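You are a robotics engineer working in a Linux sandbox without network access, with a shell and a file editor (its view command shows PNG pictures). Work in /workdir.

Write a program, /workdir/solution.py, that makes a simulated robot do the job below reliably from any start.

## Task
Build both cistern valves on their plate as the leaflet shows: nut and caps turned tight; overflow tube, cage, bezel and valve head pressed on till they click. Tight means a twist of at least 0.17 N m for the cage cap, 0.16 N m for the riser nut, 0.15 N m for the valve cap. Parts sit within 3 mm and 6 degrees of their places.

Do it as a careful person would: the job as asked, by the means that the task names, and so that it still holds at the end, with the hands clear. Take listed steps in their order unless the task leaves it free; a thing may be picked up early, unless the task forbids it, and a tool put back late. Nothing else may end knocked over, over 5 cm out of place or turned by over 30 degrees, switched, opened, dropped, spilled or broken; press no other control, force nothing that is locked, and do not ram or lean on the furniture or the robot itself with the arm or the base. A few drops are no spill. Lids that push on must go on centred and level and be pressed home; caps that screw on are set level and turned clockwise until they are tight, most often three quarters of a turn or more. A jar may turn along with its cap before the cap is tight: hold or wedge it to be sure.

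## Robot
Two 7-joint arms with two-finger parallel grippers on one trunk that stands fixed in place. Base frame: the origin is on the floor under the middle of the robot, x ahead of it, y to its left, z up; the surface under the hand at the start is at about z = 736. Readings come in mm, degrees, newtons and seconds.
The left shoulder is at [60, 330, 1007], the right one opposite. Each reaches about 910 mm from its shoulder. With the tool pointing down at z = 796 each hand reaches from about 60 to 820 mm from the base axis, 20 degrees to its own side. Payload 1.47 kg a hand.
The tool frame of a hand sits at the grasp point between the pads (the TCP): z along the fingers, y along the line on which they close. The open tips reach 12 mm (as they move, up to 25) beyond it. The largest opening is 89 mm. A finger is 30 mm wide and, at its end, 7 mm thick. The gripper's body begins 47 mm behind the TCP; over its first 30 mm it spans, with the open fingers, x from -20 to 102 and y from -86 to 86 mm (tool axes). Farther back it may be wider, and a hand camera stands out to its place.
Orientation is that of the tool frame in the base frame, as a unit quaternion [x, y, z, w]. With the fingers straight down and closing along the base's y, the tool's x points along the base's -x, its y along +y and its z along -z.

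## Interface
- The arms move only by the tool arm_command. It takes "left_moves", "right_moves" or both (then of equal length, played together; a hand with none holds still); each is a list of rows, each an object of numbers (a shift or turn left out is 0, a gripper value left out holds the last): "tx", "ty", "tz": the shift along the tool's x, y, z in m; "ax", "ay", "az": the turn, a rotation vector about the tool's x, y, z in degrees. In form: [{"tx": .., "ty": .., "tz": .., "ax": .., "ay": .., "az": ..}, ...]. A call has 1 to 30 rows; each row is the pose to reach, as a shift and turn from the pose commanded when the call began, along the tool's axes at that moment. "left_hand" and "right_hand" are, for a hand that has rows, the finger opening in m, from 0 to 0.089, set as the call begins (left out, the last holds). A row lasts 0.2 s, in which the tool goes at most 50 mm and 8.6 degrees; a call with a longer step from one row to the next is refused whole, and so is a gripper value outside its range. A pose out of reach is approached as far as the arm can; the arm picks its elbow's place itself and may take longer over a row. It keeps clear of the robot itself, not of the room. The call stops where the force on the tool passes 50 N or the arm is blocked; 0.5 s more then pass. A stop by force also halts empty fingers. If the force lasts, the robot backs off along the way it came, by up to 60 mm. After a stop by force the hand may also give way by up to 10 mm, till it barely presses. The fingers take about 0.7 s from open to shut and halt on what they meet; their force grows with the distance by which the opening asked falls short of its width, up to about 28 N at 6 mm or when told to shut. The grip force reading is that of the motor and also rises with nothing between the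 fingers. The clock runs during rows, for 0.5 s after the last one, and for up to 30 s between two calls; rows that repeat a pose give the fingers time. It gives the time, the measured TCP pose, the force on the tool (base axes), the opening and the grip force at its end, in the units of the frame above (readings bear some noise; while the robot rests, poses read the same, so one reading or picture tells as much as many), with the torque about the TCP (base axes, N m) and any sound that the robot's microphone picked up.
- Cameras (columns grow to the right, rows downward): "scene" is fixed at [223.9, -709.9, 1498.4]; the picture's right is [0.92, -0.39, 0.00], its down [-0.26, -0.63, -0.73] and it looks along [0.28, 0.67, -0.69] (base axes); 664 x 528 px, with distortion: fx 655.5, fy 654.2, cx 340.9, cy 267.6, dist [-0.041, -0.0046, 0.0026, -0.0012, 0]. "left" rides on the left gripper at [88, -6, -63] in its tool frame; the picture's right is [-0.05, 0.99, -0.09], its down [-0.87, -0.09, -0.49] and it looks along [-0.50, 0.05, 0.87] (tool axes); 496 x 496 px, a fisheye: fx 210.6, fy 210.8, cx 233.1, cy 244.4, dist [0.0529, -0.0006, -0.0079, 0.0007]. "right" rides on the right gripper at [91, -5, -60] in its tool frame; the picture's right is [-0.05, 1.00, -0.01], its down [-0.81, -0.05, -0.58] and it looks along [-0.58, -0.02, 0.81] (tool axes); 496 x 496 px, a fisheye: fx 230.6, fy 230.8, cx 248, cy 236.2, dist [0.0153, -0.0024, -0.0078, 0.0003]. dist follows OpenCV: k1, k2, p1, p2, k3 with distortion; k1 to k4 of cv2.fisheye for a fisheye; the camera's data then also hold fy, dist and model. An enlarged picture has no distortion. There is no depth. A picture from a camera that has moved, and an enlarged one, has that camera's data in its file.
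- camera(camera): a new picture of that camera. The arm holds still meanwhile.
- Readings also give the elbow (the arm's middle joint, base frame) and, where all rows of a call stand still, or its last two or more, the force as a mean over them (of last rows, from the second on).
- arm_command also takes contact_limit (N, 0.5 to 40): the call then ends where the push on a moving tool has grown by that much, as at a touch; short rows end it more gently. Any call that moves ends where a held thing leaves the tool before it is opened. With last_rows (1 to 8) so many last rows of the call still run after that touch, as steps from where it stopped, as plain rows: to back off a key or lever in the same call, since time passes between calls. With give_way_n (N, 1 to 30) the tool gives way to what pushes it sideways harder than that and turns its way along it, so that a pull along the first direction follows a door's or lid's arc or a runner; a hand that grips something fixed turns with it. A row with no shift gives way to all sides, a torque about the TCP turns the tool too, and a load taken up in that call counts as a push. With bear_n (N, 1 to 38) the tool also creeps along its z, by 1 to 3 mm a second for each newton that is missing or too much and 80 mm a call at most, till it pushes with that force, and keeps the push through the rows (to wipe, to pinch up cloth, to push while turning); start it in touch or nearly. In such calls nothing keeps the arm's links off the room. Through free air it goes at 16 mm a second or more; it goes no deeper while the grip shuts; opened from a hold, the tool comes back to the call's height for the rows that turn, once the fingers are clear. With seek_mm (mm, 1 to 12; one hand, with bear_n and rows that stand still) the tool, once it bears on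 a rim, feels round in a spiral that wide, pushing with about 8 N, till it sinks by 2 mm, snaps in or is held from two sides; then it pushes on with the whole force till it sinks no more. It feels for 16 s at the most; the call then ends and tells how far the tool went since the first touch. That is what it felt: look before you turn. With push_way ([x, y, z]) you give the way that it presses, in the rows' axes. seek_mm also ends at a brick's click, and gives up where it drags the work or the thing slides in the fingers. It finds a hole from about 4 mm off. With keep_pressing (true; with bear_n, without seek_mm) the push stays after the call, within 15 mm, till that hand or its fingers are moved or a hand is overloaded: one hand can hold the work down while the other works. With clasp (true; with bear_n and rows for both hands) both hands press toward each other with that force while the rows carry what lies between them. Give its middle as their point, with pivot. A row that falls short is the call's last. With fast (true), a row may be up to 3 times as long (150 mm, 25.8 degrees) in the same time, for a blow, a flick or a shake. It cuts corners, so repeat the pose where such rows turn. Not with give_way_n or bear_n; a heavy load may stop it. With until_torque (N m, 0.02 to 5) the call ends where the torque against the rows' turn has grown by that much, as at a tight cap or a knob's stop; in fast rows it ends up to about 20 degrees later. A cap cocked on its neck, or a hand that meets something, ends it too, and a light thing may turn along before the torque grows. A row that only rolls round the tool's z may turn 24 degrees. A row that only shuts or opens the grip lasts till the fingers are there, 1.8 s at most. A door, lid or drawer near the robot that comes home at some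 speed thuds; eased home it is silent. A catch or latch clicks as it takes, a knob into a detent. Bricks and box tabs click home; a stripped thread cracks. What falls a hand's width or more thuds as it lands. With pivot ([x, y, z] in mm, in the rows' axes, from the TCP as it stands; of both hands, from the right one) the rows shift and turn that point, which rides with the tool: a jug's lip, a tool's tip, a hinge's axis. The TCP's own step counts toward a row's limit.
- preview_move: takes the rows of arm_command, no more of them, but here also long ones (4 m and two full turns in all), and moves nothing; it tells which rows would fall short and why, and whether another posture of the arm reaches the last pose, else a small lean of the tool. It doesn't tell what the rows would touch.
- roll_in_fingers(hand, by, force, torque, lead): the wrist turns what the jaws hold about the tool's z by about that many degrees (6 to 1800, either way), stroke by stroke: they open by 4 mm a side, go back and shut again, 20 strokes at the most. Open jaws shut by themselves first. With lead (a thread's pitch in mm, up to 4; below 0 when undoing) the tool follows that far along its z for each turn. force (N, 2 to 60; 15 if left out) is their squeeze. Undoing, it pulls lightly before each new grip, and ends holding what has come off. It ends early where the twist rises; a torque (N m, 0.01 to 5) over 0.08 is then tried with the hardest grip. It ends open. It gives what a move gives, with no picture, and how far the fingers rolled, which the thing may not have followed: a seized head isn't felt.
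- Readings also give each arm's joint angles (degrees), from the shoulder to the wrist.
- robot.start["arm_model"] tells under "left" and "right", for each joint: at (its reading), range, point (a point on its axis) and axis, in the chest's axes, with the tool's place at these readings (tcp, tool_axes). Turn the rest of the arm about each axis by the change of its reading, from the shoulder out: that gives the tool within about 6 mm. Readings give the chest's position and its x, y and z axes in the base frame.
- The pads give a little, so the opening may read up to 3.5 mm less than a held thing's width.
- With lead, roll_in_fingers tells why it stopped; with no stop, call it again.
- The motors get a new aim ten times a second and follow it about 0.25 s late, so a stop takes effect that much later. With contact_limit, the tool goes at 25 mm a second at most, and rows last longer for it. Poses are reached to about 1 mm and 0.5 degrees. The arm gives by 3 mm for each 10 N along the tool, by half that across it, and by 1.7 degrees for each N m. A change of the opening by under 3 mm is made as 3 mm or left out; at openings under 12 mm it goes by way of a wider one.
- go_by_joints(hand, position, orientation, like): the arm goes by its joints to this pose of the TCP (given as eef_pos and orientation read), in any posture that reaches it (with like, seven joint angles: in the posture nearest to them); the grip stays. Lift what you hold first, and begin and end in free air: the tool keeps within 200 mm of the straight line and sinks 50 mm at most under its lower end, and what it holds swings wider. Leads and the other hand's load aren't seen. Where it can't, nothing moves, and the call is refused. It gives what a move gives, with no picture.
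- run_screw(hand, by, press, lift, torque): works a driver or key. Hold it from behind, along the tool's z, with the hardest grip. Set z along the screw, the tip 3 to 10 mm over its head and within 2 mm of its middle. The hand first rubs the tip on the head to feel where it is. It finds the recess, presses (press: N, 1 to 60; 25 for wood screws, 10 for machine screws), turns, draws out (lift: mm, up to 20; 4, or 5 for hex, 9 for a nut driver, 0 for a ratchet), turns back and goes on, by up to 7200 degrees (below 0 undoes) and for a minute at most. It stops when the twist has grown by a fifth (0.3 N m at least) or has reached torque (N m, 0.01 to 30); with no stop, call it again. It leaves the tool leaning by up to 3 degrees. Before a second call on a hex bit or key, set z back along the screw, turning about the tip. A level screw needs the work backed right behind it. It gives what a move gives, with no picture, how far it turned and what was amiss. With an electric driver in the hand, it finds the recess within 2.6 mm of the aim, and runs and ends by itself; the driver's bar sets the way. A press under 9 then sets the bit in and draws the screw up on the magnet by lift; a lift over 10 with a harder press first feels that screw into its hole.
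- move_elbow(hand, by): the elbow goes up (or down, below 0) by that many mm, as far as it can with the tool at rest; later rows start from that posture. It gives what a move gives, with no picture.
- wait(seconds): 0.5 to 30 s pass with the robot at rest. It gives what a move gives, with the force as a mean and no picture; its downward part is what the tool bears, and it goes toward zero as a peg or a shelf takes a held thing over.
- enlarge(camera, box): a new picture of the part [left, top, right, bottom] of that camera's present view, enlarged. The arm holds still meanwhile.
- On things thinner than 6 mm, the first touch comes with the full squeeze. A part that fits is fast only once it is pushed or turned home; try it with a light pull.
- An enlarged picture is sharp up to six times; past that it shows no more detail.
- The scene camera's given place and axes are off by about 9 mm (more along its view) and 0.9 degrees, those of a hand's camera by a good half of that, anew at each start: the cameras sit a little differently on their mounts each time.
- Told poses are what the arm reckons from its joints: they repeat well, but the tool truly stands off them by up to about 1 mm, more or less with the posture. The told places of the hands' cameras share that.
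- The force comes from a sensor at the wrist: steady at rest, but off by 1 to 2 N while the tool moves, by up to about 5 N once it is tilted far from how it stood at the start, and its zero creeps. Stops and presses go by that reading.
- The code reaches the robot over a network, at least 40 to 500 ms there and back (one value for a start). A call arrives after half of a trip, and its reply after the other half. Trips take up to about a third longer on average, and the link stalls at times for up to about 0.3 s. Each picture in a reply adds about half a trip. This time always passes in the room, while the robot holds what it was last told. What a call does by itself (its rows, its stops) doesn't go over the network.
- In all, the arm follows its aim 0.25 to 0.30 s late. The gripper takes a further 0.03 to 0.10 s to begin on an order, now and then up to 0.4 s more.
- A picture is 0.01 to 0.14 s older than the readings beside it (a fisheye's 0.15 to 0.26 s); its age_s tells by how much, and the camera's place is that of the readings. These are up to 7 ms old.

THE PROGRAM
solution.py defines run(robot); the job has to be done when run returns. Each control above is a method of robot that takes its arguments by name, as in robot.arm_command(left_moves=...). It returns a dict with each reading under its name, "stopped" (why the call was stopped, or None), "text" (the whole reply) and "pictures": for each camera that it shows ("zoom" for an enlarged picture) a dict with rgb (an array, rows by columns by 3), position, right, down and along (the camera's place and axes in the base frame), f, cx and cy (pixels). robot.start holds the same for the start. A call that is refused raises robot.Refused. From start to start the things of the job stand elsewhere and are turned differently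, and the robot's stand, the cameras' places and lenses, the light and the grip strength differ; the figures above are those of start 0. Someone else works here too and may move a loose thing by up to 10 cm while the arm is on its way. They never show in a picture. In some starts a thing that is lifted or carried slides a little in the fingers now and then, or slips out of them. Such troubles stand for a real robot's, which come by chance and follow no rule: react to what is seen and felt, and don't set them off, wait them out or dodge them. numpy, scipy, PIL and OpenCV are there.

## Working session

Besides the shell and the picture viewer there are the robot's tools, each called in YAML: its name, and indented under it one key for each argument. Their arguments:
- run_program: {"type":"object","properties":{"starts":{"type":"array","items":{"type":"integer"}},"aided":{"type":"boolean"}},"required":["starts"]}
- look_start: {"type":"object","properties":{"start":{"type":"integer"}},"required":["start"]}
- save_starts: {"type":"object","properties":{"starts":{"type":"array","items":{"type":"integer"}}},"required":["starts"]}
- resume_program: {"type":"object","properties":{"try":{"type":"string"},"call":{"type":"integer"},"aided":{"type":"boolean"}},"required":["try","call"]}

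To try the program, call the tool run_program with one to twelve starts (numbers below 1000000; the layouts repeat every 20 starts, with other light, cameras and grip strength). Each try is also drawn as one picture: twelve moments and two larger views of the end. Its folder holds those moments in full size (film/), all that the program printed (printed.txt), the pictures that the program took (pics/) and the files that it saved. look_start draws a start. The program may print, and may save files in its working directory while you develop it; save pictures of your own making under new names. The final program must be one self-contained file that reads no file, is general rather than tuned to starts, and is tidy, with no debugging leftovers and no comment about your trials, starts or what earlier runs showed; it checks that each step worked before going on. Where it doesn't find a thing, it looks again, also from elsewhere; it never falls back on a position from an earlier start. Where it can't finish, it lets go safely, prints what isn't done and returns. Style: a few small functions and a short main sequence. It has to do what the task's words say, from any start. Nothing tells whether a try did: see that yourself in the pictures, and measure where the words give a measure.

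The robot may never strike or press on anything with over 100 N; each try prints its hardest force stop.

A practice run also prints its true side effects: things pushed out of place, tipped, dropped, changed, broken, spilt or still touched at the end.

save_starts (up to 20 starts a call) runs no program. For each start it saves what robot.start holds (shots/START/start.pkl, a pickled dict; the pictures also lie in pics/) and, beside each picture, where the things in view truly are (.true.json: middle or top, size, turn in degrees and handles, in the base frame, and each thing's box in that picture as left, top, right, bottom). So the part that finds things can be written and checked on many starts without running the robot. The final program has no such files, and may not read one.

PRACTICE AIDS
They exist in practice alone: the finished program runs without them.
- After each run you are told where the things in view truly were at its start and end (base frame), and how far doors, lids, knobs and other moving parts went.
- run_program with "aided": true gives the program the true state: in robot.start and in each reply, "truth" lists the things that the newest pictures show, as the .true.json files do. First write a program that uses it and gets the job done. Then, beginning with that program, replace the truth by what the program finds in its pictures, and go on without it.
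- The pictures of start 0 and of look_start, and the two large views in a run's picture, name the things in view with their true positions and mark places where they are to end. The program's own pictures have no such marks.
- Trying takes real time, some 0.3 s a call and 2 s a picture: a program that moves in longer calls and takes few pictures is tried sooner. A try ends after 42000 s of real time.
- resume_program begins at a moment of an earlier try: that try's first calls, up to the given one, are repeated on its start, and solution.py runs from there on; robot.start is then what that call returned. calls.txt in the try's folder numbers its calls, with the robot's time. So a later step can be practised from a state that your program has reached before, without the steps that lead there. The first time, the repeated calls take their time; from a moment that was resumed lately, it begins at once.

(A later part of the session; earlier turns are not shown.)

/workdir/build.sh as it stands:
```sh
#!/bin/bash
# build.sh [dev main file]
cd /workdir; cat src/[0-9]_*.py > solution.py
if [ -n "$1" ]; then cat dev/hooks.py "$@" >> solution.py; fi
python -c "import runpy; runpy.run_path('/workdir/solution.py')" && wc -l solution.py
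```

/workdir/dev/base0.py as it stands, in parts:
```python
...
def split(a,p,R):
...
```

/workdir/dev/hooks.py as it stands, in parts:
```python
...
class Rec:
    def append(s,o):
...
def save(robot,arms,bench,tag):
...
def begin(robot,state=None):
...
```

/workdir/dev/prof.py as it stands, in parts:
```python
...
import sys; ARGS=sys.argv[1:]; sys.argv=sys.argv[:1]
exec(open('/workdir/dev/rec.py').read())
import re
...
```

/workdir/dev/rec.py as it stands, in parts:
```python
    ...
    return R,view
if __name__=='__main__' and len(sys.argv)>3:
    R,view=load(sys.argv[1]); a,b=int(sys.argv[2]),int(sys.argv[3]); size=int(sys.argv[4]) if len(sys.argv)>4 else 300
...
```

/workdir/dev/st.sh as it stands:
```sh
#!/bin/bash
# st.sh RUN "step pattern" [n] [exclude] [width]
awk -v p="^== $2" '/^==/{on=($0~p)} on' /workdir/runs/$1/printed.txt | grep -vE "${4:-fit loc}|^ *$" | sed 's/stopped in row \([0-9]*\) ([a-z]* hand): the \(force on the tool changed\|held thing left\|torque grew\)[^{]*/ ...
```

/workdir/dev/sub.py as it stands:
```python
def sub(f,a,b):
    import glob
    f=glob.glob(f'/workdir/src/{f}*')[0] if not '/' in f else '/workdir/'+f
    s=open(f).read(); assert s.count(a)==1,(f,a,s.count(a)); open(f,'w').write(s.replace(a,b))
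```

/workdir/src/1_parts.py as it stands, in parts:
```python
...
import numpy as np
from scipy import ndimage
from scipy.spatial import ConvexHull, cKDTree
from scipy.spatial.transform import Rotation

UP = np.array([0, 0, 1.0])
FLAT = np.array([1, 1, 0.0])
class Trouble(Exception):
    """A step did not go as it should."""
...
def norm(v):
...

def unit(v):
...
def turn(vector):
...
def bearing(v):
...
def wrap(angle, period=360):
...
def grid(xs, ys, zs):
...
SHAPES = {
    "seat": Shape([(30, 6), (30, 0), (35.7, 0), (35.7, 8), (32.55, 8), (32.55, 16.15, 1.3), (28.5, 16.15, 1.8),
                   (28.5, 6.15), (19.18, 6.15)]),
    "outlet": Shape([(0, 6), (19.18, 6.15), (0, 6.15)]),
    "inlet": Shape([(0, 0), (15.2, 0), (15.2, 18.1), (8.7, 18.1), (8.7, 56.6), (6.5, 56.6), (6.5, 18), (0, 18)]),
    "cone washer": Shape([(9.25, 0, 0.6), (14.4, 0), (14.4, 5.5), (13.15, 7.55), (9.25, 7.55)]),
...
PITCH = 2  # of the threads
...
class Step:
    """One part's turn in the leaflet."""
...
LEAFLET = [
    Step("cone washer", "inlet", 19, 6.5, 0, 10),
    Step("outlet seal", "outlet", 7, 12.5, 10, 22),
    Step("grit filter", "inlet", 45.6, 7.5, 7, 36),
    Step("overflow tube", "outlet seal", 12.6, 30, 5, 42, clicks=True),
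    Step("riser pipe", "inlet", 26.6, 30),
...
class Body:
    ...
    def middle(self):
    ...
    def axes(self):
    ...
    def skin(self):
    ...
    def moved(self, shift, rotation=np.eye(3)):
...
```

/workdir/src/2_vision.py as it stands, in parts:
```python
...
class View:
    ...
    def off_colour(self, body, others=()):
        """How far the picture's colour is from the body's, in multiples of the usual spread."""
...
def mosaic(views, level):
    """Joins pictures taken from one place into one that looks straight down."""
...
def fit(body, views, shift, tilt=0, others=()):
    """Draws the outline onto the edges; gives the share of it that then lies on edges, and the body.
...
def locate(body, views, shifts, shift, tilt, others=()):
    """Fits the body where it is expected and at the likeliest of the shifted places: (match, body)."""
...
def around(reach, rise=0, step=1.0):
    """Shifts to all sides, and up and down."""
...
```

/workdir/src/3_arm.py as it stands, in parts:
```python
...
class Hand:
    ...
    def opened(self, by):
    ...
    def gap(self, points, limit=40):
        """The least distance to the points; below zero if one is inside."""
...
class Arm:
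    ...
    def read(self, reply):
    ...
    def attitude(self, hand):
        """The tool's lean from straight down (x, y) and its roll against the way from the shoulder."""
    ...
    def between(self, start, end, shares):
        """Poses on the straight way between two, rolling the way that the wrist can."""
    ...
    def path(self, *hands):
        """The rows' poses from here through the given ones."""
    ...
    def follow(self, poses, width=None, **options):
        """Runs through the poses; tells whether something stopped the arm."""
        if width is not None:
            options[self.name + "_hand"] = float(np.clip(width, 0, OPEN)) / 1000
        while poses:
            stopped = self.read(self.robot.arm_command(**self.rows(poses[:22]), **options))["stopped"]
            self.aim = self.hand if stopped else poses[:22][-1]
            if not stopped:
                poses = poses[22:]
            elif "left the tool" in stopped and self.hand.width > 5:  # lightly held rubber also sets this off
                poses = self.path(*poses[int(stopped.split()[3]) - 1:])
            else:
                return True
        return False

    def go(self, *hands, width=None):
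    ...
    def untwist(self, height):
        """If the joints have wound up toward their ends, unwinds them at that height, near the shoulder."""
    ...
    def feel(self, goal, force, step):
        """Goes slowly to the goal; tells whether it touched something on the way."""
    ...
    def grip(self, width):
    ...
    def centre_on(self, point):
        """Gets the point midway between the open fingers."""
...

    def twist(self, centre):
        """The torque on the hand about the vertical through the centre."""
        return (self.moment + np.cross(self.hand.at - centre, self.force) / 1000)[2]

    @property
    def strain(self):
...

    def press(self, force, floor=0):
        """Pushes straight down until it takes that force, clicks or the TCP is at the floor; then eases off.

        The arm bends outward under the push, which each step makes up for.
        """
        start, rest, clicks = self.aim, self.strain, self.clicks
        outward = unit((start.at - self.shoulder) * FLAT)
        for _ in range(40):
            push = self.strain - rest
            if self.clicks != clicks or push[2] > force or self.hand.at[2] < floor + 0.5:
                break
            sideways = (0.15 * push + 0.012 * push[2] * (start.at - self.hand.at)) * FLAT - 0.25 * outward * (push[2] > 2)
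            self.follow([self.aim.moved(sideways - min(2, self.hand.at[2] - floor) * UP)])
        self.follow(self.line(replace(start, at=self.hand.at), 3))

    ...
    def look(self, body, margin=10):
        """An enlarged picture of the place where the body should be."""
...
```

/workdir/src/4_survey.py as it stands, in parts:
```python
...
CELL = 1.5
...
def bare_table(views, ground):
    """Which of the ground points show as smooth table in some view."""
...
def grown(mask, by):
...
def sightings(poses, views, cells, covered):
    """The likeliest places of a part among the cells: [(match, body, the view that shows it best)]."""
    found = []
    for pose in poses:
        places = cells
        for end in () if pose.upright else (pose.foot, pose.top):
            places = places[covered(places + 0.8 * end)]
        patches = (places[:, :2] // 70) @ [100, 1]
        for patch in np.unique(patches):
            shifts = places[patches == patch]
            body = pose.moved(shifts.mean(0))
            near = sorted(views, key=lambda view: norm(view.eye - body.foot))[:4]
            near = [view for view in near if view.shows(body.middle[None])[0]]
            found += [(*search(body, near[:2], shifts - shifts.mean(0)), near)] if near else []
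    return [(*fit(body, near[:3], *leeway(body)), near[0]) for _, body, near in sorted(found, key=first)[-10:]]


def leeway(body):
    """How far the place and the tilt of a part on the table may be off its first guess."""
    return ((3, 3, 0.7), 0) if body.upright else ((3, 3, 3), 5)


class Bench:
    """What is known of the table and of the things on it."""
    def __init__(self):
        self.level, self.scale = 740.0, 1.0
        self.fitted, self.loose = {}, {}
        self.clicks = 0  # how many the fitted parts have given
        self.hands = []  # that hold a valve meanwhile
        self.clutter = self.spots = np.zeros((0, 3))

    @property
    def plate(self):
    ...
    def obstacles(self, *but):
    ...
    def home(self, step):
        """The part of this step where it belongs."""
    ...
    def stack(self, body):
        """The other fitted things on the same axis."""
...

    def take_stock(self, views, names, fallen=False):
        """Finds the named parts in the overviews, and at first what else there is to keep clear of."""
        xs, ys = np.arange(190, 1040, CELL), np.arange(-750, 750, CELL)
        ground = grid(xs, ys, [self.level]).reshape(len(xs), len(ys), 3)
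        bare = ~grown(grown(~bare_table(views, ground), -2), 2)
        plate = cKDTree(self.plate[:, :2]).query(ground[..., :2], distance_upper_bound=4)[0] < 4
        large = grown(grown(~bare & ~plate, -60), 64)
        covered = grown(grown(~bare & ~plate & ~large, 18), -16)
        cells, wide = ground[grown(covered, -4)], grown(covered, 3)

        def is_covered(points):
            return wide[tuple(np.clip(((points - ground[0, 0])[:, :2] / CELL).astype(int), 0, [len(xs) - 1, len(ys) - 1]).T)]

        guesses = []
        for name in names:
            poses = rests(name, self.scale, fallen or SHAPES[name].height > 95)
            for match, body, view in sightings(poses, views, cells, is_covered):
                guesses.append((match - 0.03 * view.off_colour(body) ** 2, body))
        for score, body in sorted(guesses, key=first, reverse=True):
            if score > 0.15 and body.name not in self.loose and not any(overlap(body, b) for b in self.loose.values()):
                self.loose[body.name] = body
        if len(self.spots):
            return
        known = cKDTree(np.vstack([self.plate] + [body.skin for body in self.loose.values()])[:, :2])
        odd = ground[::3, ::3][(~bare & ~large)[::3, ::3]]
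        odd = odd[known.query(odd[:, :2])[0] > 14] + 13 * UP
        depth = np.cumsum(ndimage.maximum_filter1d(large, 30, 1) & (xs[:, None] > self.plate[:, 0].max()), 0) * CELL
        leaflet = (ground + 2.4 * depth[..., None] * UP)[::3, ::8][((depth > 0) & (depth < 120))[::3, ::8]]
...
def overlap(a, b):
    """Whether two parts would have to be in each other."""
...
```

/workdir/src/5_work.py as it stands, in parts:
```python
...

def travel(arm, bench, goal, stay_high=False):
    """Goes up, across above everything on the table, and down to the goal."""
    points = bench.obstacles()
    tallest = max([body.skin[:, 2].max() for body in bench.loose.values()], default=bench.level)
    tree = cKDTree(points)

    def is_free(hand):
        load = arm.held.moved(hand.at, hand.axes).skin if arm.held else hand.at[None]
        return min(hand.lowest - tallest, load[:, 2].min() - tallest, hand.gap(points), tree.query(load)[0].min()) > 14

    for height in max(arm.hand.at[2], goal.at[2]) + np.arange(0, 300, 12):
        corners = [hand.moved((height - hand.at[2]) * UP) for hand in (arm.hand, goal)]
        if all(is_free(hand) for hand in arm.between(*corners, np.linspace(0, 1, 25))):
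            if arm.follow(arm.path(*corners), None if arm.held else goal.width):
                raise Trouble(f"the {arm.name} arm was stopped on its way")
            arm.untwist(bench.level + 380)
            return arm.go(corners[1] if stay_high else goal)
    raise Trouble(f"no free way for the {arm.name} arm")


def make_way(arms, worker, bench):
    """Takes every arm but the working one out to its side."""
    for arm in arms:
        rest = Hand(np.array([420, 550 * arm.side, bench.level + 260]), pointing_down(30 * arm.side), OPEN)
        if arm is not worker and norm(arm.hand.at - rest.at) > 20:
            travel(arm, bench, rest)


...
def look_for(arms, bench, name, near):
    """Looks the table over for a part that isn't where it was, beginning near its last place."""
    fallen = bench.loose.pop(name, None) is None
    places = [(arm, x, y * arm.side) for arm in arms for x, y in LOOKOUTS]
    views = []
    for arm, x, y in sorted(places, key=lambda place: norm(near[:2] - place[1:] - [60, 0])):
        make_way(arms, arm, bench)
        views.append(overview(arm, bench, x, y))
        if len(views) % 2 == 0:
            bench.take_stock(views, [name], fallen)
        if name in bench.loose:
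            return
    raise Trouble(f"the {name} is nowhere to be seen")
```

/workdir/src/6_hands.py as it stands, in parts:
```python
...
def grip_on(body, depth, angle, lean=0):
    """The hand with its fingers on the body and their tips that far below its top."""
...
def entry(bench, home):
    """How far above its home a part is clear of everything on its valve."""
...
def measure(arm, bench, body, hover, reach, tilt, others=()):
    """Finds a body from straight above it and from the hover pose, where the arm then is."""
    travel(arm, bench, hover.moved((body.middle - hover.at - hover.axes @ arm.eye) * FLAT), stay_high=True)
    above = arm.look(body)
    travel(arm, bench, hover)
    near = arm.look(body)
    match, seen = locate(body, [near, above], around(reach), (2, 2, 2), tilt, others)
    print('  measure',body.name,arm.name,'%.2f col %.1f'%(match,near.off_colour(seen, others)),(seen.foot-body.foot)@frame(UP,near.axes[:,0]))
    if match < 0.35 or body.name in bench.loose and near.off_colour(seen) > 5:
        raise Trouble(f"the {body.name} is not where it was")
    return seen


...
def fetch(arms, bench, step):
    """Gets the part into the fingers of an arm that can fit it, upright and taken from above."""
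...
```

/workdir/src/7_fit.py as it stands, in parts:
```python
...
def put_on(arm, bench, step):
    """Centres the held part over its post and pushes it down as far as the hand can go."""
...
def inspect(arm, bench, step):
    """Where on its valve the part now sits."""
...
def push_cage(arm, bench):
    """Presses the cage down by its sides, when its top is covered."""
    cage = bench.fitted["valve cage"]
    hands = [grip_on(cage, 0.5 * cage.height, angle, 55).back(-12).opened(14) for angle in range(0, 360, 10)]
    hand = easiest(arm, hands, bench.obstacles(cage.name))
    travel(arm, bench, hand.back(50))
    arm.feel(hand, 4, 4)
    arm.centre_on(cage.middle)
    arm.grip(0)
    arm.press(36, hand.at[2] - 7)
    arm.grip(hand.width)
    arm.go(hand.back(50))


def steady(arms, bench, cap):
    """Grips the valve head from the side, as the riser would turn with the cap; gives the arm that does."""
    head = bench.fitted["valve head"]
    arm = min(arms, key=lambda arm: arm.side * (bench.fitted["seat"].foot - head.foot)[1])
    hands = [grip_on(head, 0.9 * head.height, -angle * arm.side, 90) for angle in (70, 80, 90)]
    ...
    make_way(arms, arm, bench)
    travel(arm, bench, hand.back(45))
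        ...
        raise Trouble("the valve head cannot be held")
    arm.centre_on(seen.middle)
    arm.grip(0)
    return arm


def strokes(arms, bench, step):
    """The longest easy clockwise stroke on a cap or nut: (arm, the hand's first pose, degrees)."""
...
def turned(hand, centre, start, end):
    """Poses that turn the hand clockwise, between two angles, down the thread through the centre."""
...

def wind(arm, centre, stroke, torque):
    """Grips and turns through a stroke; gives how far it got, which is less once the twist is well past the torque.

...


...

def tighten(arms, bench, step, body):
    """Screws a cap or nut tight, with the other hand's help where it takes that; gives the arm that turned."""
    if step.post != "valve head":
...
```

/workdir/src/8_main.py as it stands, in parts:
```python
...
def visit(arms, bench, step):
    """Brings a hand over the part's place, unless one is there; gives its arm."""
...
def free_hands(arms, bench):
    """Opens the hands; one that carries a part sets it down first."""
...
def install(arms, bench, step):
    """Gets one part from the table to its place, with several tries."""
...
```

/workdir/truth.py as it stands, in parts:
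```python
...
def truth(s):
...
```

```bash
cd /workdir && python - <<'E'
import sys; sys.path.insert(0,'dev')
from sub import sub
sub('7_','arm.go(hand.moved((40 + entry(bench, body) - body.height) * UP))','arm.go(hand.moved((40 + max(0, entry(bench, body) - body.height)) * UP))')
E
cat > dev/m_x.py <<'E'
STATE='/workdir/runs/052_start5/state219.pkl'
def run(robot):
    try:
        robot,arms,bench=begin(robot,STATE); robot.quiet=True
        step=LEAFLET[13]
        arm=fetch(arms,bench,step); put_on(arm,bench,step)
        body=inspect(visit(arms,bench,step),bench,step)
        save(robot,arms,bench,'capped')
        arm=arms[0]; make_way(arms,arm,bench)
        hand=grip_on(body,14,50); w=hand.width
        travel(arm,bench,hand.opened(10).moved(20*UP))
        for off in (0.5,0.9,1.3):
          for mode in ('shut','near','two'):
            for sgn in (1,-1):
                arm.feel(hand,3,4)
                arm.centre_on(body.middle+sgn*off*hand.axes[:,1]); F=arm.force; c=arm.clicks
                o=(arm.hand.at-body.middle)@hand.axes[:,1]; ws=[]
                for x in {'shut':[0],'near':[w-1.5],'two':[w+2,w-1]}[mode]:
                    arm.grip(x); ws.append((round(arm.hand.width-w,1),arm.reply['left_grip_force']))
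                print('TRIAL',mode,'off %.2f'%o,ws,'F',(arm.force-F)@hand.axes,'POP' if arm.clicks<c else '')
                arm.grip(w+10)
                if arm.clicks<c:
                    arm.go(hand.moved(40*UP)); push_cage(arm,bench); bench.hands=[body]
                    travel(arm,bench,hand.opened(10).moved(40*UP)); bench.hands=[]; arm.go(hand.moved(20*UP))
    except Exception:
        print(robot.last['text']); traceback.print_exc(file=sys.stdout)
    finally: print(' '*4000)
E
./build.sh dev/m_x.py
```

```text
1613 solution.py
```

resume_program:
  try: "052_start5"
  call: 219
  aided: true

```text
start 5: the program ran to its end; ended at 721 s after 332 calls; force stops 1, the hardest at 85 N; side effects: the hand isn't clear of outlet cage; picture: runs/053_start5/film.png
truly, at the start (base frame, mm): outlet seal middle [533.0, 129.0, 752.0], turned -153.0 degrees; half flush float middle [397.0, 85.0, 756.0], turned 148.0 degrees; float spacer middle [541.0, 370.0, 752.0], turned -80.0 degrees; full flush float middle [375.0, -247.0, 752.0], turned 143.0 degrees; ring button middle [492.0, 261.0, 755.0], turned 78.0 degrees; centre button middle [732.0, 258.0, 757.0], turned 27.0 degrees; cone washer middle [336.0, -113.0, 747.0], turned 177.0 degrees; grit filter middle [641.0, -75.0, 754.0], turned 11.0 degrees; riser pipe middle [378.0, 0.0, 791.0], turned 64.0 degrees; float stop middle [394.0, -303.0, 750.0], turned 3.0 degrees; fill float middle [459.0, -252.0, 765.0], turned -107.0 degrees; diaphragm middle [368.0, -520.0, 751.0], turned -155.0 degrees; overflow tube middle [644.0, -188.0, 761.0], turned -21.0 degrees; valve cage middle [611.0, 259.0, 779.0], turned 96.0 degrees; cage cap middle [617.0, -454.0, 756.0], turned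 152.0 degrees; button bezel middle [341.0, 240.0, 758.0], turned 8.0 degrees
truly, at the end (base frame, mm): outlet seal middle [533.0, 129.0, 752.0], turned -153.0 degrees; half flush float middle [397.0, 85.0, 756.0], turned 148.0 degrees; float spacer middle [541.0, 370.0, 752.0], turned -80.0 degrees; full flush float middle [375.0, -247.0, 752.0], turned 143.0 degrees; ring button middle [492.0, 261.0, 755.0], turned 78.0 degrees; centre button middle [732.0, 258.0, 757.0], turned 27.0 degrees; cone washer middle [336.0, -113.0, 747.0], turned 177.0 degrees; grit filter middle [641.0, -75.0, 754.0], turned 11.0 degrees; riser pipe middle [378.0, 0.0, 791.0], turned 64.0 degrees; float stop middle [394.0, -303.0, 750.0], turned 3.0 degrees; fill float middle [459.0, -252.0, 765.0], turned -107.0 degrees; diaphragm middle [368.0, -520.0, 751.0], turned -155.0 degrees; overflow tube middle [644.0, -188.0, 761.0], turned -21.0 degrees; valve cage middle [514.0, -3.0, 827.0], turned -8.0 degrees; cage cap middle [514.0, -3.0, 895.0], turned -163.0 degrees; button bezel middle [341.0, 240.0, 758.0], turned 8.0 degrees
```

```bash
cd /workdir && grep -E "TRIAL|==|Error|Trouble|snap'" runs/053_start5/printed.txt | sed 's/  */ /g' | cut -c1-150
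```

```text
== capped at call 259, 317s
TRIAL shut off 0.73 [(np.float64(-1.0), 27.3)] F [-0.17 -0.51 -2.8 ] POP
 #281 351s arm_ l {} 1 [512.1, 3.5, 830.8] F [-6.0, 1.2, 30.4] M [-0.19, 0.45, -0.08] w 53.4 27.3 {'heard': 'snap', 'stops so far': '1, the hardest at
TRIAL shut off -0.18 [(np.float64(-1.0), 27.8)] F [-0.34 -1.02 0. ] POP
 #302 384s arm_ l {} 1 [512.6, 4.0, 832.8] F [-4.7, 3.4, 16.2] M [0.01, 0.21, -0.01] w 53.4 27.6 {'heard': 'snap', 'stops so far': '1, the hardest at 
TRIAL near off 0.19 [(np.float64(-1.0), 3.3)] F [ 0.21 -0.83 -0.5 ] POP
 #328 421s arm_ l {} 1 [512.1, 4.3, 833.3] F [-3.8, 2.9, 13.2] M [-0.01, 0.21, 0.0] w 53.4 27.9 {'heard': 'snap', 'stops so far': '1, the hardest at 8
TRIAL near off -0.85 [(np.float64(-1.0), 3.1)] F [-0.47 -1.96 -0.2 ] 
TRIAL two off 0.23 [(np.float64(2.6), 0.6), (np.float64(-1.0), 2.1)] F [ 0.06 -3.97 -1.2 ] 
TRIAL two off -0.62 [(np.float64(2.2), 0.1), (np.float64(-0.6), 1.9)] F [-0.11 -2.78 -0.4 ] 
TRIAL shut off 1.06 [(np.float64(-1.0), 27.8)] F [ 0.05 -1.34 -2.2 ] POP
 #369 471s arm_ l {} 1 [512.0, 4.2, 832.0] F [-6.8, 2.5, 30.4] M [-0.24, 0.4, -0.14] w 53.4 27.9 {'heard': 'snap', 'stops so far': '1, the hardest at 
TRIAL shut off -0.75 [(np.float64(-1.0), 27.6)] F [ 0.02 -0.28 -0.1 ] POP
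 #389 504s arm_ l {} 1 [512.8, 3.9, 832.8] F [-6.0, 4.7, 17.5] M [0.03, 0.27, -0.03] w 53.4 27.8 {'heard': 'snap', 'stops so far': '1, the hardest at 
TRIAL near off 0.90 [(np.float64(-1.0), 2.7)] F [-0.13 -0.15 0.3 ] POP
 #417 541s arm_ l {} 1 [512.1, 3.8, 830.9] F [-2.9, 1.7, 27.2] M [-0.22, 0.26, -0.13] w 53.4 27.8 {'heard': 'snap', 'stops so far': '1, the hardest at
TRIAL near off -0.96 [(np.float64(-1.0), 3.0)] F [-0.03 -2.06 -0.5 ] 
TRIAL two off 1.07 [(np.float64(2.6), 1.8), (np.float64(-1.0), 1.0)] F [0.13 0.15 1.1 ] POP
 #445 579s arm_ l {} 1 [512.3, 3.7, 831.4] F [-6.1, 1.9, 29.3] M [-0.15, 0.36, -0.1] w 53.4 27.5 {'heard': 'snap', 'stops so far': '1, the hardest at 
TRIAL two off -1.05 [(np.float64(2.2), 0.0), (np.float64(-1.0), 0.2)] F [ 0.27 -0.62 -0.4 ] 
TRIAL shut off 1.28 [(np.float64(-1.0), 27.7)] F [ 0.23 -0.19 0. ] POP
 #478 622s arm_ l {} 1 [512.0, 4.2, 831.7] F [-5.1, 3.0, 28.9] M [-0.19, 0.41, -0.08] w 53.4 27.1 {'heard': 'snap', 'stops so far': '1, the hardest at
TRIAL shut off -1.13 [(np.float64(-1.0), 27.9)] F [ 0.05 0.22 -0.1 ] 
TRIAL near off 1.11 [(np.float64(-1.0), 1.6)] F [ 0.15 -0.13 0.5 ] POP
 #506 661s arm_ l {} 1 [512.0, 4.0, 830.7] F [-3.3, 3.5, 28.0] M [-0.16, 0.24, -0.12] w 53.4 27.9 {'heard': 'snap', 'stops so far': '1, the hardest at
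TRIAL near off -1.02 [(np.float64(-1.0), 2.3)] F [ 0.22 -1.75 -0.1 ] 
TRIAL two off 1.56 [(np.float64(3.0), 2.2), (np.float64(-1.0), 1.1)] F [-0.33 -0.24 0. ] POP
 #537 702s arm_ l {} 1 [512.0, 4.0, 831.7] F [-6.5, 2.9, 30.6] M [-0.19, 0.37, -0.1] w 53.4 27.9 {'heard': 'snap', 'stops so far': '1, the hardest at 
TRIAL two off -0.94 [(np.float64(2.2), 0.0), (np.float64(-1.0), 1.2)] F [ 0.07 -1.63 -0.6 ] 
```

```bash
cd /workdir && cp -r src /tmp/src_053 && python - <<'E'
import sys,re; sys.path.insert(0,'dev')
from sub import sub
# --- arm
sub('3_','''        while poses:
            stopped = self.read''','''        while poses:
            opening = self.hand.width
            stopped = self.read''')
sub('3_','self.hand.width > 5:  # lightly held rubber also sets this off','self.hand.width > opening - 3:  # a light hold also sets this off')
sub('3_','''    def twist(self, centre):
        """The torque on the hand about the vertical through the centre."""
        return (self.moment + np.cross(self.hand.at - centre, self.force) / 1000)[2]

''','''    def take_hold(self, centre, width):
        """Shuts the fingers on a fixed thing in stages, so as not to knock it; gives its centre as they feel it."""
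        self.centre_on(centre)
        for opening in (width + 2, width - 1, 0):
            self.grip(opening)
        if abs(self.hand.width - width) > 4:
            raise Trouble("the fingers missed what they should hold")
        across = self.hand.axes[:, 1]
        return centre + across * ((self.hand.at - centre) @ across)

''')
sub('3_','''    def press(self, force, floor=0):''','''    def wrench(self, centre):
        """The strain, and the twist about the vertical through the centre."""
        return np.r_[self.strain, (self.moment + np.cross(self.hand.at - centre, self.force) / 1000)[2]]

    def press(self, force, floor=0):''')
# --- fit
sub('7_','''    arm.centre_on(cage.middle)
    arm.grip(0)
''','''    arm.take_hold(cage.middle, hand.width - 14)
''')
sub('7_','''    arm.centre_on(seen.middle)
    arm.grip(0)
    return arm
''','''    arm.take_hold(seen.middle, hand.width - 16)
    return arm
''')
s=open('src/7_fit.py').read()
a=s.index('def wind('); b=s.index('def tighten(')
s=s[:a]+'''def dry_stroke(arm, start, centre, stroke):
    """Turns the open hand through the stroke and back; gives how its readings drift with the angle."""
    angles, readings = np.linspace(0, stroke, stroke // 25 + 2), [arm.wrench(centre)]
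    for begin, end in zip(angles, angles[1:]):
        arm.follow(turned(start, centre, begin, end))
        readings.append(arm.wrench(centre))
    arm.follow(turned(start, centre, stroke, 0) + [start])
    return make_interp_spline(angles, readings - readings[0], 1)


def wind(arm, centre, stroke, torque, rest, drift):
    """Turns what the fingers hold through a stroke, or until the twist is well past the torque: (degrees, whether so).

    The hand bears down and shifts with any side force, which could lever the valve out of its snap fit.
    """
    done = firm = slow = 0
    felt, clicks = arm.wrench(centre) - rest, arm.clicks
    while done < stroke and firm < 10 and arm.clicks == clicks:
        shift = 0.2 * (felt[:3] - 8 * UP)
        hand, centre = arm.aim.moved(shift), centre + shift
        stopped = arm.follow(turned(hand, centre, 0, 2 if slow else min(24, stroke - done)), until_torque=0.13 + slow / 5)
        done += wrap(bearing(hand.axes[:, 1]) - bearing(arm.aim.axes[:, 1])) + 1e-3
        felt = arm.wrench(centre) - rest - drift(done)
        firm += (felt[3] > torque + 0.05) + 10 * (felt[3] > torque + 0.2)
        slow = 5 if stopped else max(slow - 1, felt[3] > torque - 0.05)
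        print(' %.0f:%.2f(%.0f,%.0f)'%(done,felt[3],norm(felt[:2]),felt[2]),end='')
    print()
    return done, firm >= 10


def screw(arms, bench, step, body):
    """Turns a cap or nut down, stroke by stroke, until it is tight."""
    arm, last, stroke = strokes(arms, bench, step)
    print(' strokes',arm.name,arm.attitude(last),stroke)
    make_way(arms, arm, bench)
    start, clicks = last.opened(10).moved(body.foot - bench.home(step).foot), arm.clicks
    travel(arm, bench, start.moved(20 * UP))
    arm.feel(start, 3, 4)
    centre = locate(body, [arm.look(body)], around(3), (1.5, 1, 1), 0, bench.stack(body))[1].middle
    start = start.moved((centre - body.middle) * FLAT)
    drift = dry_stroke(arm, start, centre, stroke)
    for _ in range(3000 // stroke + 2):
        rest = arm.wrench(centre)
        centre = arm.take_hold(centre, last.width)
        done, tight = wind(arm, centre, stroke, step.torque, rest, drift)
        arm.follow([replace(arm.aim, at=arm.hand.at)])
        arm.grip(start.width)
        if arm.clicks < clicks:
            raise Trouble("a snap fit came loose")
        if tight:
            return arm.go(arm.aim.moved(40 * UP))
        start = start.moved(-min(PITCH * done / 360, start.at[2] - last.at[2]) * UP)
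        arm.follow(turned(start, centre, done, 0) + [start])
    raise Trouble(f"the {step.name} does not get tight")


'''+s[b:]
s=s.replace("""help where it takes that; gives the arm that turned.""","""help where it takes that.""")
open('src/7_fit.py','w').write(s)
sub('1_','from scipy import ndimage\n','from scipy import ndimage\nfrom scipy.interpolate import make_interp_spline\n')
E
dev/st.sh 050_start2 "valve cage" 16 "xxx" 200 | cut -c1-200; python dev/rec.py 050_start2 1000 1060 400 3
```

```text
== valve cage at call 968 1241s
 grip left [224.38 264.67 775.89] [50.08 9.27 108.94] w 54.0 14
 fit loc [974 971] 0.08 valve cage [223.83 358.35 790.77] ax[-0.02 -0.97 -0.26] s1.080 [0.12 0.05 -0.1]
 measure valve cage left 0.08 col 2.0 [0.12 0.04 -0.1]
At the valve cage: the valve cage is not where it was.
stock 8 level 739.1 scale 1.080 valve head [297. 528. 755.]; diaphragm [340. 222. 747.]; centre button [263. 596. 753.]; valve cap [468. -234. 748.]; cage cap [646. 91. 752.]; ring button [575. 16. 75
 grip left [462.45 323.73 782.1] [-3.08 1.08 81.49] w 54.0 14
 fit loc [996 993] 0.26 valve cage [476.3 407.46 788.51] ax[-0.16 -0.97 -0.19] s1.080 [-0.11 -0.05 0.5]
 measure valve cage left 0.26 col 0.5 [-0.1 -0.07 0.5]
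At the valve cage: the valve cage is not where it was.
stock 8 level 739.1 scale 1.080 valve head [297. 528. 755.]; diaphragm [340. 222. 747.]; centre button [263. 596. 753.]; valve cap [468. -234. 748.]; cage cap [646. 91. 752.]; ring button [575. 16. 75
 grip left [225.43 248.13 775.99] [50.29 8.92 113.2] w 54.0 14
 fit loc [1018 1015] 0.08 valve cage [225.8 341.62 790.78] ax[-0.03 -0.97 -0.26] s1.080 [0.37 -0.11 -0.43]
 measure valve cage left 0.08 col 2.1 [0.36 -0.13 -0.43]
At the valve cage: the valve cage is not where it was.
stock 8 level 739.1 scale 1.080 valve head [297. 528. 755.]; diaphragm [340. 222. 747.]; centre button [263. 596. 753.]; valve cap [468. -234. 748.]; cage cap [646. 91. 752.]; ring button [575. 16. 75
```

View /tmp/r.png

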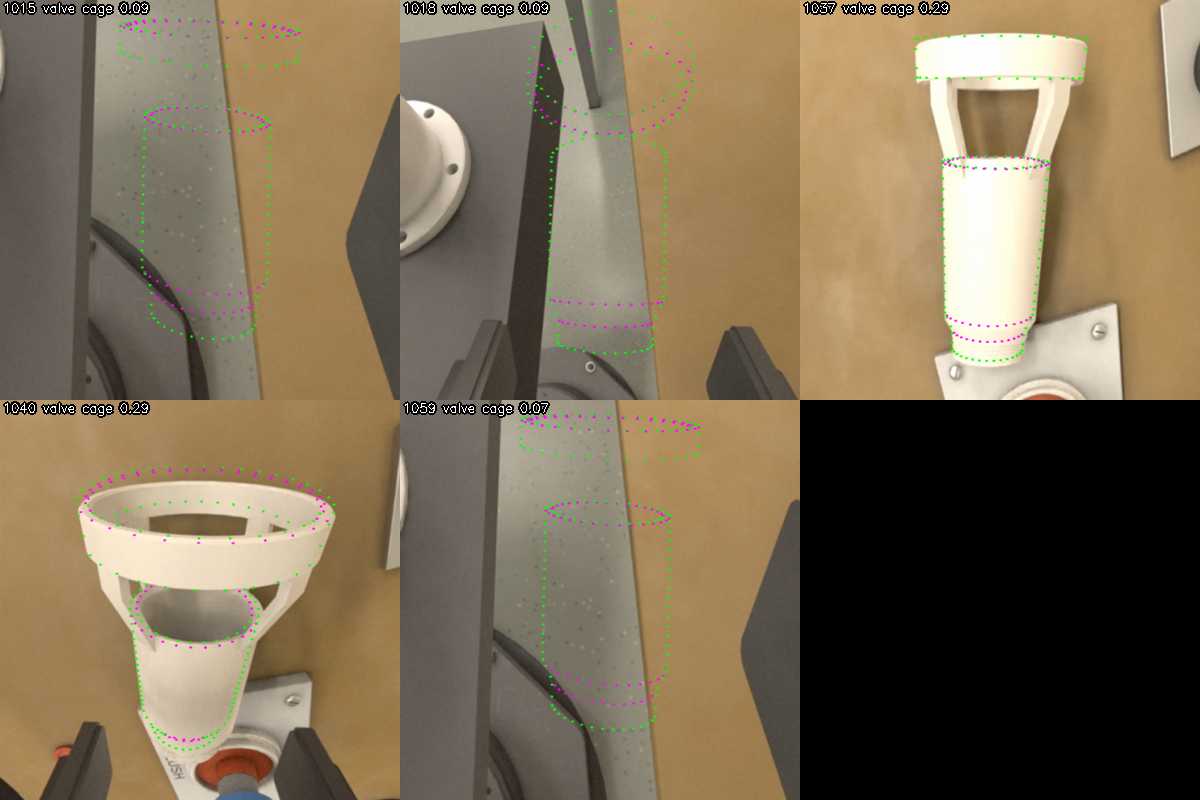

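```bash
cd /workdir && ls -t dev | head -30; grep -l take_stock dev/*.py; cat truth.py | head -30; cat $(grep -l "old_case" dev/*.py | grep -v off0 | xargs ls -t | head -1)
```

```text
m_x.py
st.sh
m_a.py
hooks.py
sum.py
rec.py
prof.py
log.sh
m_rub.py
sub.py
m_ready.py
off0.py
det1.py
det0.py
oldcal.pkl
oldcal.py
prof0.py
fitprof.py
core0.py
stitch0.py
cal1.pkl
cal0.py
base0.py
view.py
dev/hooks.py
import json
def truth(s):
    d={}
    for c in ['scene','left','right']:
        for t in json.load(open(f'/workdir/shots/{s}/pics/000_{c}.true.json'))['things']:
            d[t['name']]=t
    return d
exec(open('/workdir/dev/off0.py').read())
out={}
for s in map(int,sys.argv[2:]):
    z,sc,V=old_case(s); t0=time.time()
    xs,ys=np.arange(190,1010,CELL),np.arange(-720,720,CELL); G=grid(xs,ys,[z]).reshape(len(xs),len(ys),3)
    bare=bare_table(V,G)
    seat=max([search(Body('seat',np.array([x,y,z+10*sc]),UP,sc),[V[0]],around(50,0,2)) for x in range(380,700,100) for y in range(-150,360,100)],key=first)[1]
    inlet=search(Body('inlet',seat.foot+[0,-125*sc,0],UP,sc),[V[0]],around(40))[1]
    loc=(G-(seat.foot+inlet.foot)/2)@frame(UP,seat.foot-inlet.foot)/sc
    plate=(abs(loc[...,0]-4.7)<122)&(abs(loc[...,1])<57.2)
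    white={}
    for v in V:
        c=np.log(np.nanmedian(v.sample(v.image,G[plate][None,::5])[0],0)+8); white[id(v)]=np.array([c[0]-c[1],c[2]-c[1]])
    depth=ndimage.distance_transform_edt(~bare&~plate)*CELL
    big=ndimage.distance_transform_edt(depth<60)*CELL<60
    cells=G[(depth>3)&~big]
    cov=lambda P:~bare[tuple(np.clip(((P-G[0,0])[:,:2]/CELL+.5).astype(int),0,np.array(bare.shape)-1).T)]
    T=truth(s); res={}
    for n in list(SHAPES)[3:]:
        r=sightings(n,sc,n in('valve cage','overflow tube'),V,cells,cov)
        res[n]=[(m,q,c-white[id(V[0 if V.index(v)<4 else 4])],b.middle,b.axis,norm(b.middle-T[n]['centre']) if n in T else -1) for m,q,c,v,b in r]
    out[s]=res; print(s,len(cells),time.time()-t0,flush=True)
pickle.dump(out,open(sys.argv[1],'wb'))
```

```bash
cd /workdir && python - <<'E'
import sys,re; sys.path.insert(0,'dev')
from sub import sub
s=open('src/5_work.py').read()
a=s.index('def travel('); b=s.index('def make_way(')
s=s[:a]+'''def clear_heights(arm, bench, hands):
    """How high each pose has to be for the hand and its load to clear everything, also what is moved meanwhile."""
    points = bench.obstacles()
    tree, loose = cKDTree(points), bench.obstacles(*bench.fitted)[len(bench.clutter):]
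    for hand in hands:
        floor = loose[norm((loose - hand.at) * FLAT) < 200, 2].max(initial=bench.level + 15)
        while True:
            load = arm.held.moved(hand.at, hand.axes).skin if arm.held else hand.at[None]
            if min(hand.lowest - floor, load[:, 2].min() - floor, hand.gap(points), tree.query(load)[0].min()) > 14:
                break
            hand = hand.moved(6 * UP)
        yield hand.at[2]


def travel(arm, bench, goal, stay_high=False):
    """Goes up, across and down to the goal; a part is carried slowly, and no higher than it has to be."""
    way = max(norm((goal.at - arm.hand.at) * FLAT), 3 * norm(arm.attitude(goal) - arm.attitude(arm.hand)))
    hands = arm.between(arm.hand, goal, np.linspace(0, 1, int(way / 20) + 2))
    hands[1:-1] = [hand.moved((min(arm.hand.at[2], goal.at[2]) - hand.at[2]) * UP) for hand in hands[1:-1]]
    heights, order = np.array(list(clear_heights(arm, bench, hands))), np.arange(len(hands))
    heights = (heights - 25 * bool(arm.held) * np.maximum(abs(order - order[:, None]) - 1, 0)).max(1)
    hands = [hand.moved((height - hand.at[2]) * UP) for hand, height in zip(hands, heights)]
    if arm.follow(arm.path(*hands) if arm.held else arm.path(hands[0], hands[-1]), None if arm.held else goal.width):
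        raise Trouble(f"the {arm.name} arm was stopped on its way")
    arm.untwist(bench.level + 380)
    arm.go(hands[-1] if stay_high else goal)


'''+s[b:]
s=s.replace('''    tree, loose = cKDTree(points), bench.obstacles(*bench.fitted)[len(bench.clutter):]
    for hand in hands:
        floor = loose[norm((loose - hand.at) * FLAT) < 200, 2].max(initial=bench.level + 15)
''','''    tree, loose = cKDTree(points), [(body.middle, body.skin[:, 2].max()) for body in bench.loose.values()]
    for hand in hands:
        floor = max([bench.level + 15] + [top for middle, top in loose if norm((middle - hand.at) * FLAT) < 230])
''')
open('src/5_work.py','w').write(s)
E
cat > dev/surv.py <<'E'
# python dev/surv.py RUN... : replays the first take_stock offline
import sys; runs=sys.argv[1:]; sys.argv=sys.argv[:1]
exec(open('/workdir/dev/rec.py').read())
def survey(run,which=0):
    R,view=load(run); ns=[r[1] for r in R if r[0]=='view']; lev={r[1]:r[2] for r in R if r[0]=='mosaic'}
    st=[r for r in R if r[0]=='stock'][which]; V=[]
    for n in st[1]:
        i=ns.index(-n); V.append(mosaic([view(k) for k in ns[i-5:i+1]],lev[n]))
    b=Bench(); b.__dict__.update(st[2]); return b,V
if __name__=='__main__':
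  for run in runs:
    b,V=survey(run); b.loose={}; b.spots=b.clutter=np.zeros((0,3)); G=[]
    _s=sightings
    def sightings(*a):
        r=_s(*a); G.extend((m-0.03*v.off_colour(x)**2,x) for m,x,v in r); return r
    t0=time.time(); b.take_stock(V,[s.name for s in LEAFLET]); sightings=_s
    T=truth(int(run.split('start')[1])%20); out=[]
    for s in LEAFLET:
        x=b.loose.get(s.name)
        if x is None: out.append(s.name+' MISSING'); continue
        sc=max(m for m,y in G if y is x); fa=max([m for m,y in G if y.name==x.name and not any(overlap(y,z) for z in b.loose.values())],default=0)
        e=norm((x.middle-T[s.name]['centre'])[:2]) if s.name in T else -1
        out.append('%s %.0f/%.0f%s'%(s.name.split()[-1][:4],100*sc,100*fa,' ERR%.0f'%e if e>5 else '?' if e<0 else ''))
    print(run,'%.0fs'%(time.time()-t0),', '.join(out),flush=True)
E
python dev/surv.py 050_start2 050_start5 & python dev/surv.py 050_start6 047_start0; wait
```

```text
050_start2 21s wash 58/30, seal 48/3, filt 37/7, tube 53/15, pipe 59/17, floa 75/0, nut 58/13?, spac 69/-9, stop 65/4, floa 77/-4, floa 69/0, cage 21/19 ERR247, head 66/0?, cap 54/15, diap 65/4, beze 39/0, cap 58/0?, butt 52/0, butt 63/26
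050_start6 24s wash 53/21, seal 55/7, filt 35/7, tube 62/0, pipe 37/0, floa 60/0, nut 67/0?, spac 76/-12, stop 59/0, floa 68/0, floa 70/3, cage 45/0, head 45/0?, cap 64/12, diap 65/-5, beze 38/0, cap 63/0?, butt 60/0, butt 58/24
047_start0 20s wash 40/0, seal 50/0, filt 37/0, tube 47/31, pipe 59/0, floa 47/0, nut 50/0?, spac 52/0, stop 57/0, floa 73/0, floa 74/0, cage 53/39, head 64/0?, cap 46/0, diap 50/0, beze 33/0, cap 53/0?, butt 19/0, butt 40/0
050_start5 29s wash 55/28, seal 46/6, filt 39/3, tube 56/30, pipe 61/19, floa 55/0, nut 45/15?, spac 70/-9, stop 65/3, floa 73/0, floa 74/-2, cage 50/0, head 64/0?, cap 56/12, diap 78/-5, beze 55/0, cap 59/0?, butt 55/0, butt 68/29
```

```bash
cd /workdir && python - <<'E'
import sys,re; sys.path.insert(0,'dev')
from sub import sub
sub('4_','''        self.hands = []  # that hold a valve meanwhile
''','''        self.hands = []  # that hold a valve meanwhile
        self.fallen = set()  # the parts that have left the fingers, and may now lie any way
        self.misses = []  # sightings that a closer look did not bear out
''')
sub('4_','''    def take_stock(self, views, names, fallen=False):
        """Finds the named parts in the overviews, and at first what else there is to keep clear of."""
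        xs, ys = np.arange(190, 1040, CELL)''','''    def take_stock(self, views, names, least=0.15):
        """Finds the named parts in the overviews, and at first what else there is to keep clear of."""
        xs, ys = np.arange(100, 1040, CELL)''')
sub('4_','grown(covered, 3)\n','grown(covered | plate, 3)\n')
sub('4_','''fallen or SHAPES[name].height > 95)''','''name in self.fallen or SHAPES[name].height > 95)''')
sub('4_','''                guesses.append((match - 0.03 * view.off_colour(body) ** 2, body))''','''                doubt = sum(miss.name == name and overlap(miss, body) for miss in self.misses)
                guesses.append((match - 0.03 * view.off_colour(body) ** 2 - 0.1 * doubt, body))''')
sub('4_','if score > 0.15 and','if score > least and')
sub('4_','''def leeway(body):''','''def slopes(body):
    """The body, and if it lies, also at the other slopes that a rib or the plate's edge under it would give."""
    across = unit(np.cross(UP, body.axis))
    return [body.moved(-body.middle).moved(body.middle, turn(angle * across))
            for angle in ([0] if body.upright else [0, -4, 4, -8, 8])]


def leeway(body):''')
sub('4_','''    return [(*fit(body, near[:3], *leeway(body)), near[0]) for _, body, near in sorted(found, key=first)[-10:]]''',
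'''    return [(*max((fit(pose, near[:3], *leeway(body)) for pose in slopes(body)), key=first), near[0])
            for _, body, near in sorted(found, key=first)[-10:]]''')
sub('5_','''    fallen = bench.loose.pop(name, None) is None
''','''    if name in bench.loose:
        bench.misses.append(bench.loose.pop(name))
    else:
        bench.fallen.add(name)
''')
sub('5_','bench.take_stock(views, [name], fallen)','bench.take_stock(views, [name], 0.33 if len(views) < len(places) else 0.12)')
sub('6_','''    match, seen = locate(body, [near, above], around(reach), (2, 2, 2), tilt, others)
''','''    shifts = around(reach, 0 if body.upright else 6)
    match, seen = max((locate(pose, [near, above], shifts, (2, 2, 2), tilt, others) for pose in slopes(body)), key=first)
    print('  near %.2f'%fit(seen, [near], (0, 0, 0), 0, others)[0],end='')
    match = min(match, fit(seen, [near], (0, 0, 0), 0, others)[0] + 0.05)
''')
sub('dev/surv.py',"b.loose={};","b.loose={}; b.fallen=set(); b.misses=[];")
sub('dev/hooks.py',"bench.hands=[]","bench.hands=[]; bench.__dict__={**Bench().__dict__,**bench.__dict__}")
E
cat > /tmp/t.py <<'E'
exec(open('/workdir/dev/rec.py').read())
R,view=load('050_start2')
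for r in R:
    if r[0]=='locate' and r[1][0] in(996,1040):
        V=[view(n) for n in r[1]]; t0=time.time()
        for p in slopes(r[2]):
            m,b=locate(p,V,around(9,6),(2,2,2),5); print('%.2f %.2f'%(m,fit(b,V[:1],(0,0,0))[0]),b.middle,b.axis,time.time()-t0)
E
python /tmp/t.py & python dev/surv.py 050_start2 047_start0; wait
```

```text
0.32 0.27 [465.94 342.67 781.2 ] [-0.16 -0.97 -0.19] 0.4269390106201172
0.58 0.57 [466.2  343.18 781.44] [-0.16 -0.98 -0.11] 0.8732833862304688
0.22 0.11 [466.04 346.18 774.81] [-0.16 -0.95 -0.26] 1.2517142295837402
0.44 0.42 [466.13 342.68 781.66] [-0.16 -0.98 -0.09] 1.6905536651611328
0.26 0.16 [465.84 342.25 782.11] [-0.16 -0.93 -0.33] 2.1008524894714355
0.25 0.21 [466.93 345.87 777.18] [-0.16 -0.97 -0.18] 0.40572261810302734
0.54 0.55 [466.   343.21 781.62] [-0.16 -0.98 -0.11] 0.849989652633667
0.25 0.22 [465.49 342.28 781.99] [-0.16 -0.95 -0.27] 1.163118839263916
0.42 0.36 [465.88 342.63 781.01] [-0.16 -0.98 -0.08] 1.462165355682373
0.25 0.16 [465.46 342.29 782.19] [-0.16 -0.93 -0.33] 1.870389699935913
050_start2 28s wash 58/30, seal 48/3, filt 37/7, tube 53/15, pipe 59/17, floa 75/0, nut 58/13?, spac 69/-9, stop 65/4, floa 77/-4, floa 69/0, cage 21/0, head 66/0?, cap 54/15, diap 65/4, beze 39/0, cap 58/0?, butt 52/0, butt 63/26
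047_start0 25s wash 40/0, seal 50/0, filt 37/0, tube 47/39, pipe 59/0, floa 47/0, nut 50/0?, spac 52/0, stop 57/0, floa 73/0, floa 74/0, cage 53/0, head 64/0?, cap 46/0, diap 50/0, beze 33/0, cap 26/0?, butt 19/0, butt 40/0
```

```bash
cd /workdir && cat > /tmp/t.py <<'E'
src=open('/workdir/dev/surv.py').read().split("if __name__=='__main__':\n  for")[0]; exec(src)
ims=[]
for run in('047_start0','050_start2'):
    self,views=survey(run)
    xs, ys = np.arange(100, 1040, CELL), np.arange(-750, 750, CELL)
    ground = grid(xs, ys, [self.level]).reshape(len(xs), len(ys), 3)
    bare = ~grown(grown(~bare_table(views, ground), -2), 2)
    plate = cKDTree(self.plate[:, :2]).query(ground[..., :2], distance_upper_bound=4)[0] < 4
    large = grown(grown(~bare & ~plate, -60), 64)
    covered = grown(grown(~bare & ~plate & ~large, 18), -16)
    im=np.zeros(bare.shape+(3,),'u1'); im[bare]=(90,140,180); im[large]=(120,60,60); im[covered]=(0,160,0); im[~bare&covered]=(0,255,0); im[plate]=200
    for b in self.loose.values(): cv2.circle(im,(int((b.middle[1]+750)/CELL),int((b.middle[0]-100)/CELL)),3,(0,0,255),-1)
    ims.append(cv2.resize(im[::-1,::-1],None,fx=.7,fy=.7,interpolation=cv2.INTER_AREA))
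cv2.imwrite('/tmp/r.png',np.hstack(ims))
E
python /tmp/t.py
```

```text
(no output)
```

View /tmp/r.png

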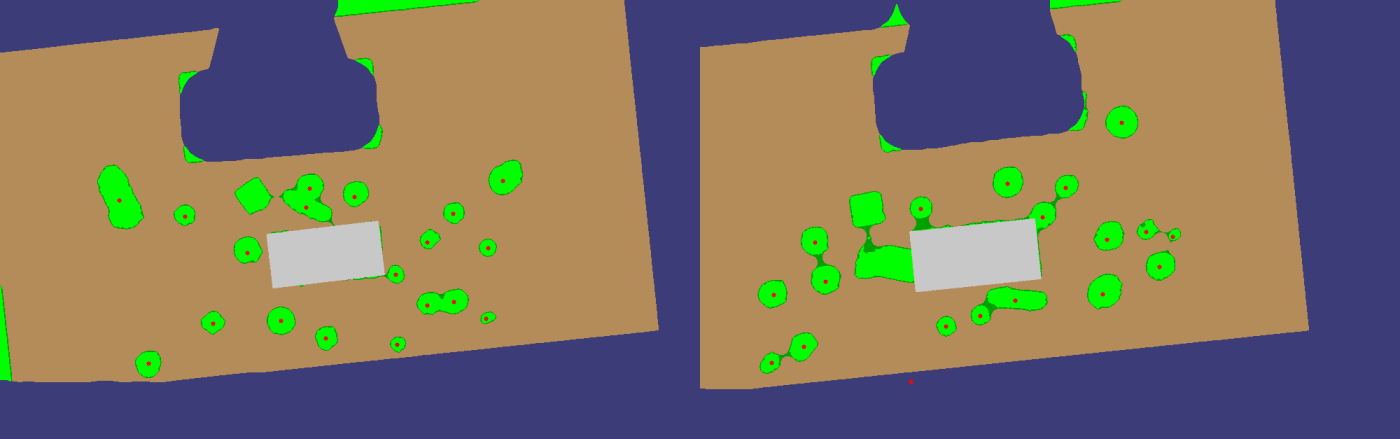

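```bash
cd /workdir && python - <<'E'
import sys,re; sys.path.insert(0,'dev')
from sub import sub
sub('4_','least=0.15','least=0.12')
sub('8_','''    if step.torque:
        tighten(arms, bench, step, body)
    elif not step.clicks''','''    if step.torque and body.foot[2] < home.foot[2] + step.rest + 5:
        tighten(arms, bench, step, body)
    elif not step.clicks''')
sub('1_','Step("riser nut", "riser pipe", 10.6, 7, 10,','Step("riser nut", "riser pipe", 10.6, 7, 13,')
sub('8_','''            bench.loose[step.name] = body
            put_on(fetch(arms, bench, step), bench, step)
''','''            if not step.torque or body.foot[2] > home.foot[2] + step.rest + 5:
                bench.loose[step.name] = body
                put_on(fetch(arms, bench, step), bench, step)
''')
E
cat > dev/m_a.py <<'E'
STATE=None; N=19
def run(robot):
    arms=None
    try:
        robot,arms,bench=begin(robot,STATE)
        for step in LEAFLET[:N]:
            if step.name in bench.fitted: continue
            save(robot,arms,bench,step.name)
            install(arms,bench,step)
        save(robot,arms,bench,'end')
    except Exception:
        traceback.print_exc(file=sys.stdout)
    try:
        free_hands(arms,bench); make_way(arms,None,bench)
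    except Exception:
        traceback.print_exc(file=sys.stdout)
    print(' '*4000)
E
./build.sh dev/m_a.py
```

```text
1648 solution.py
```

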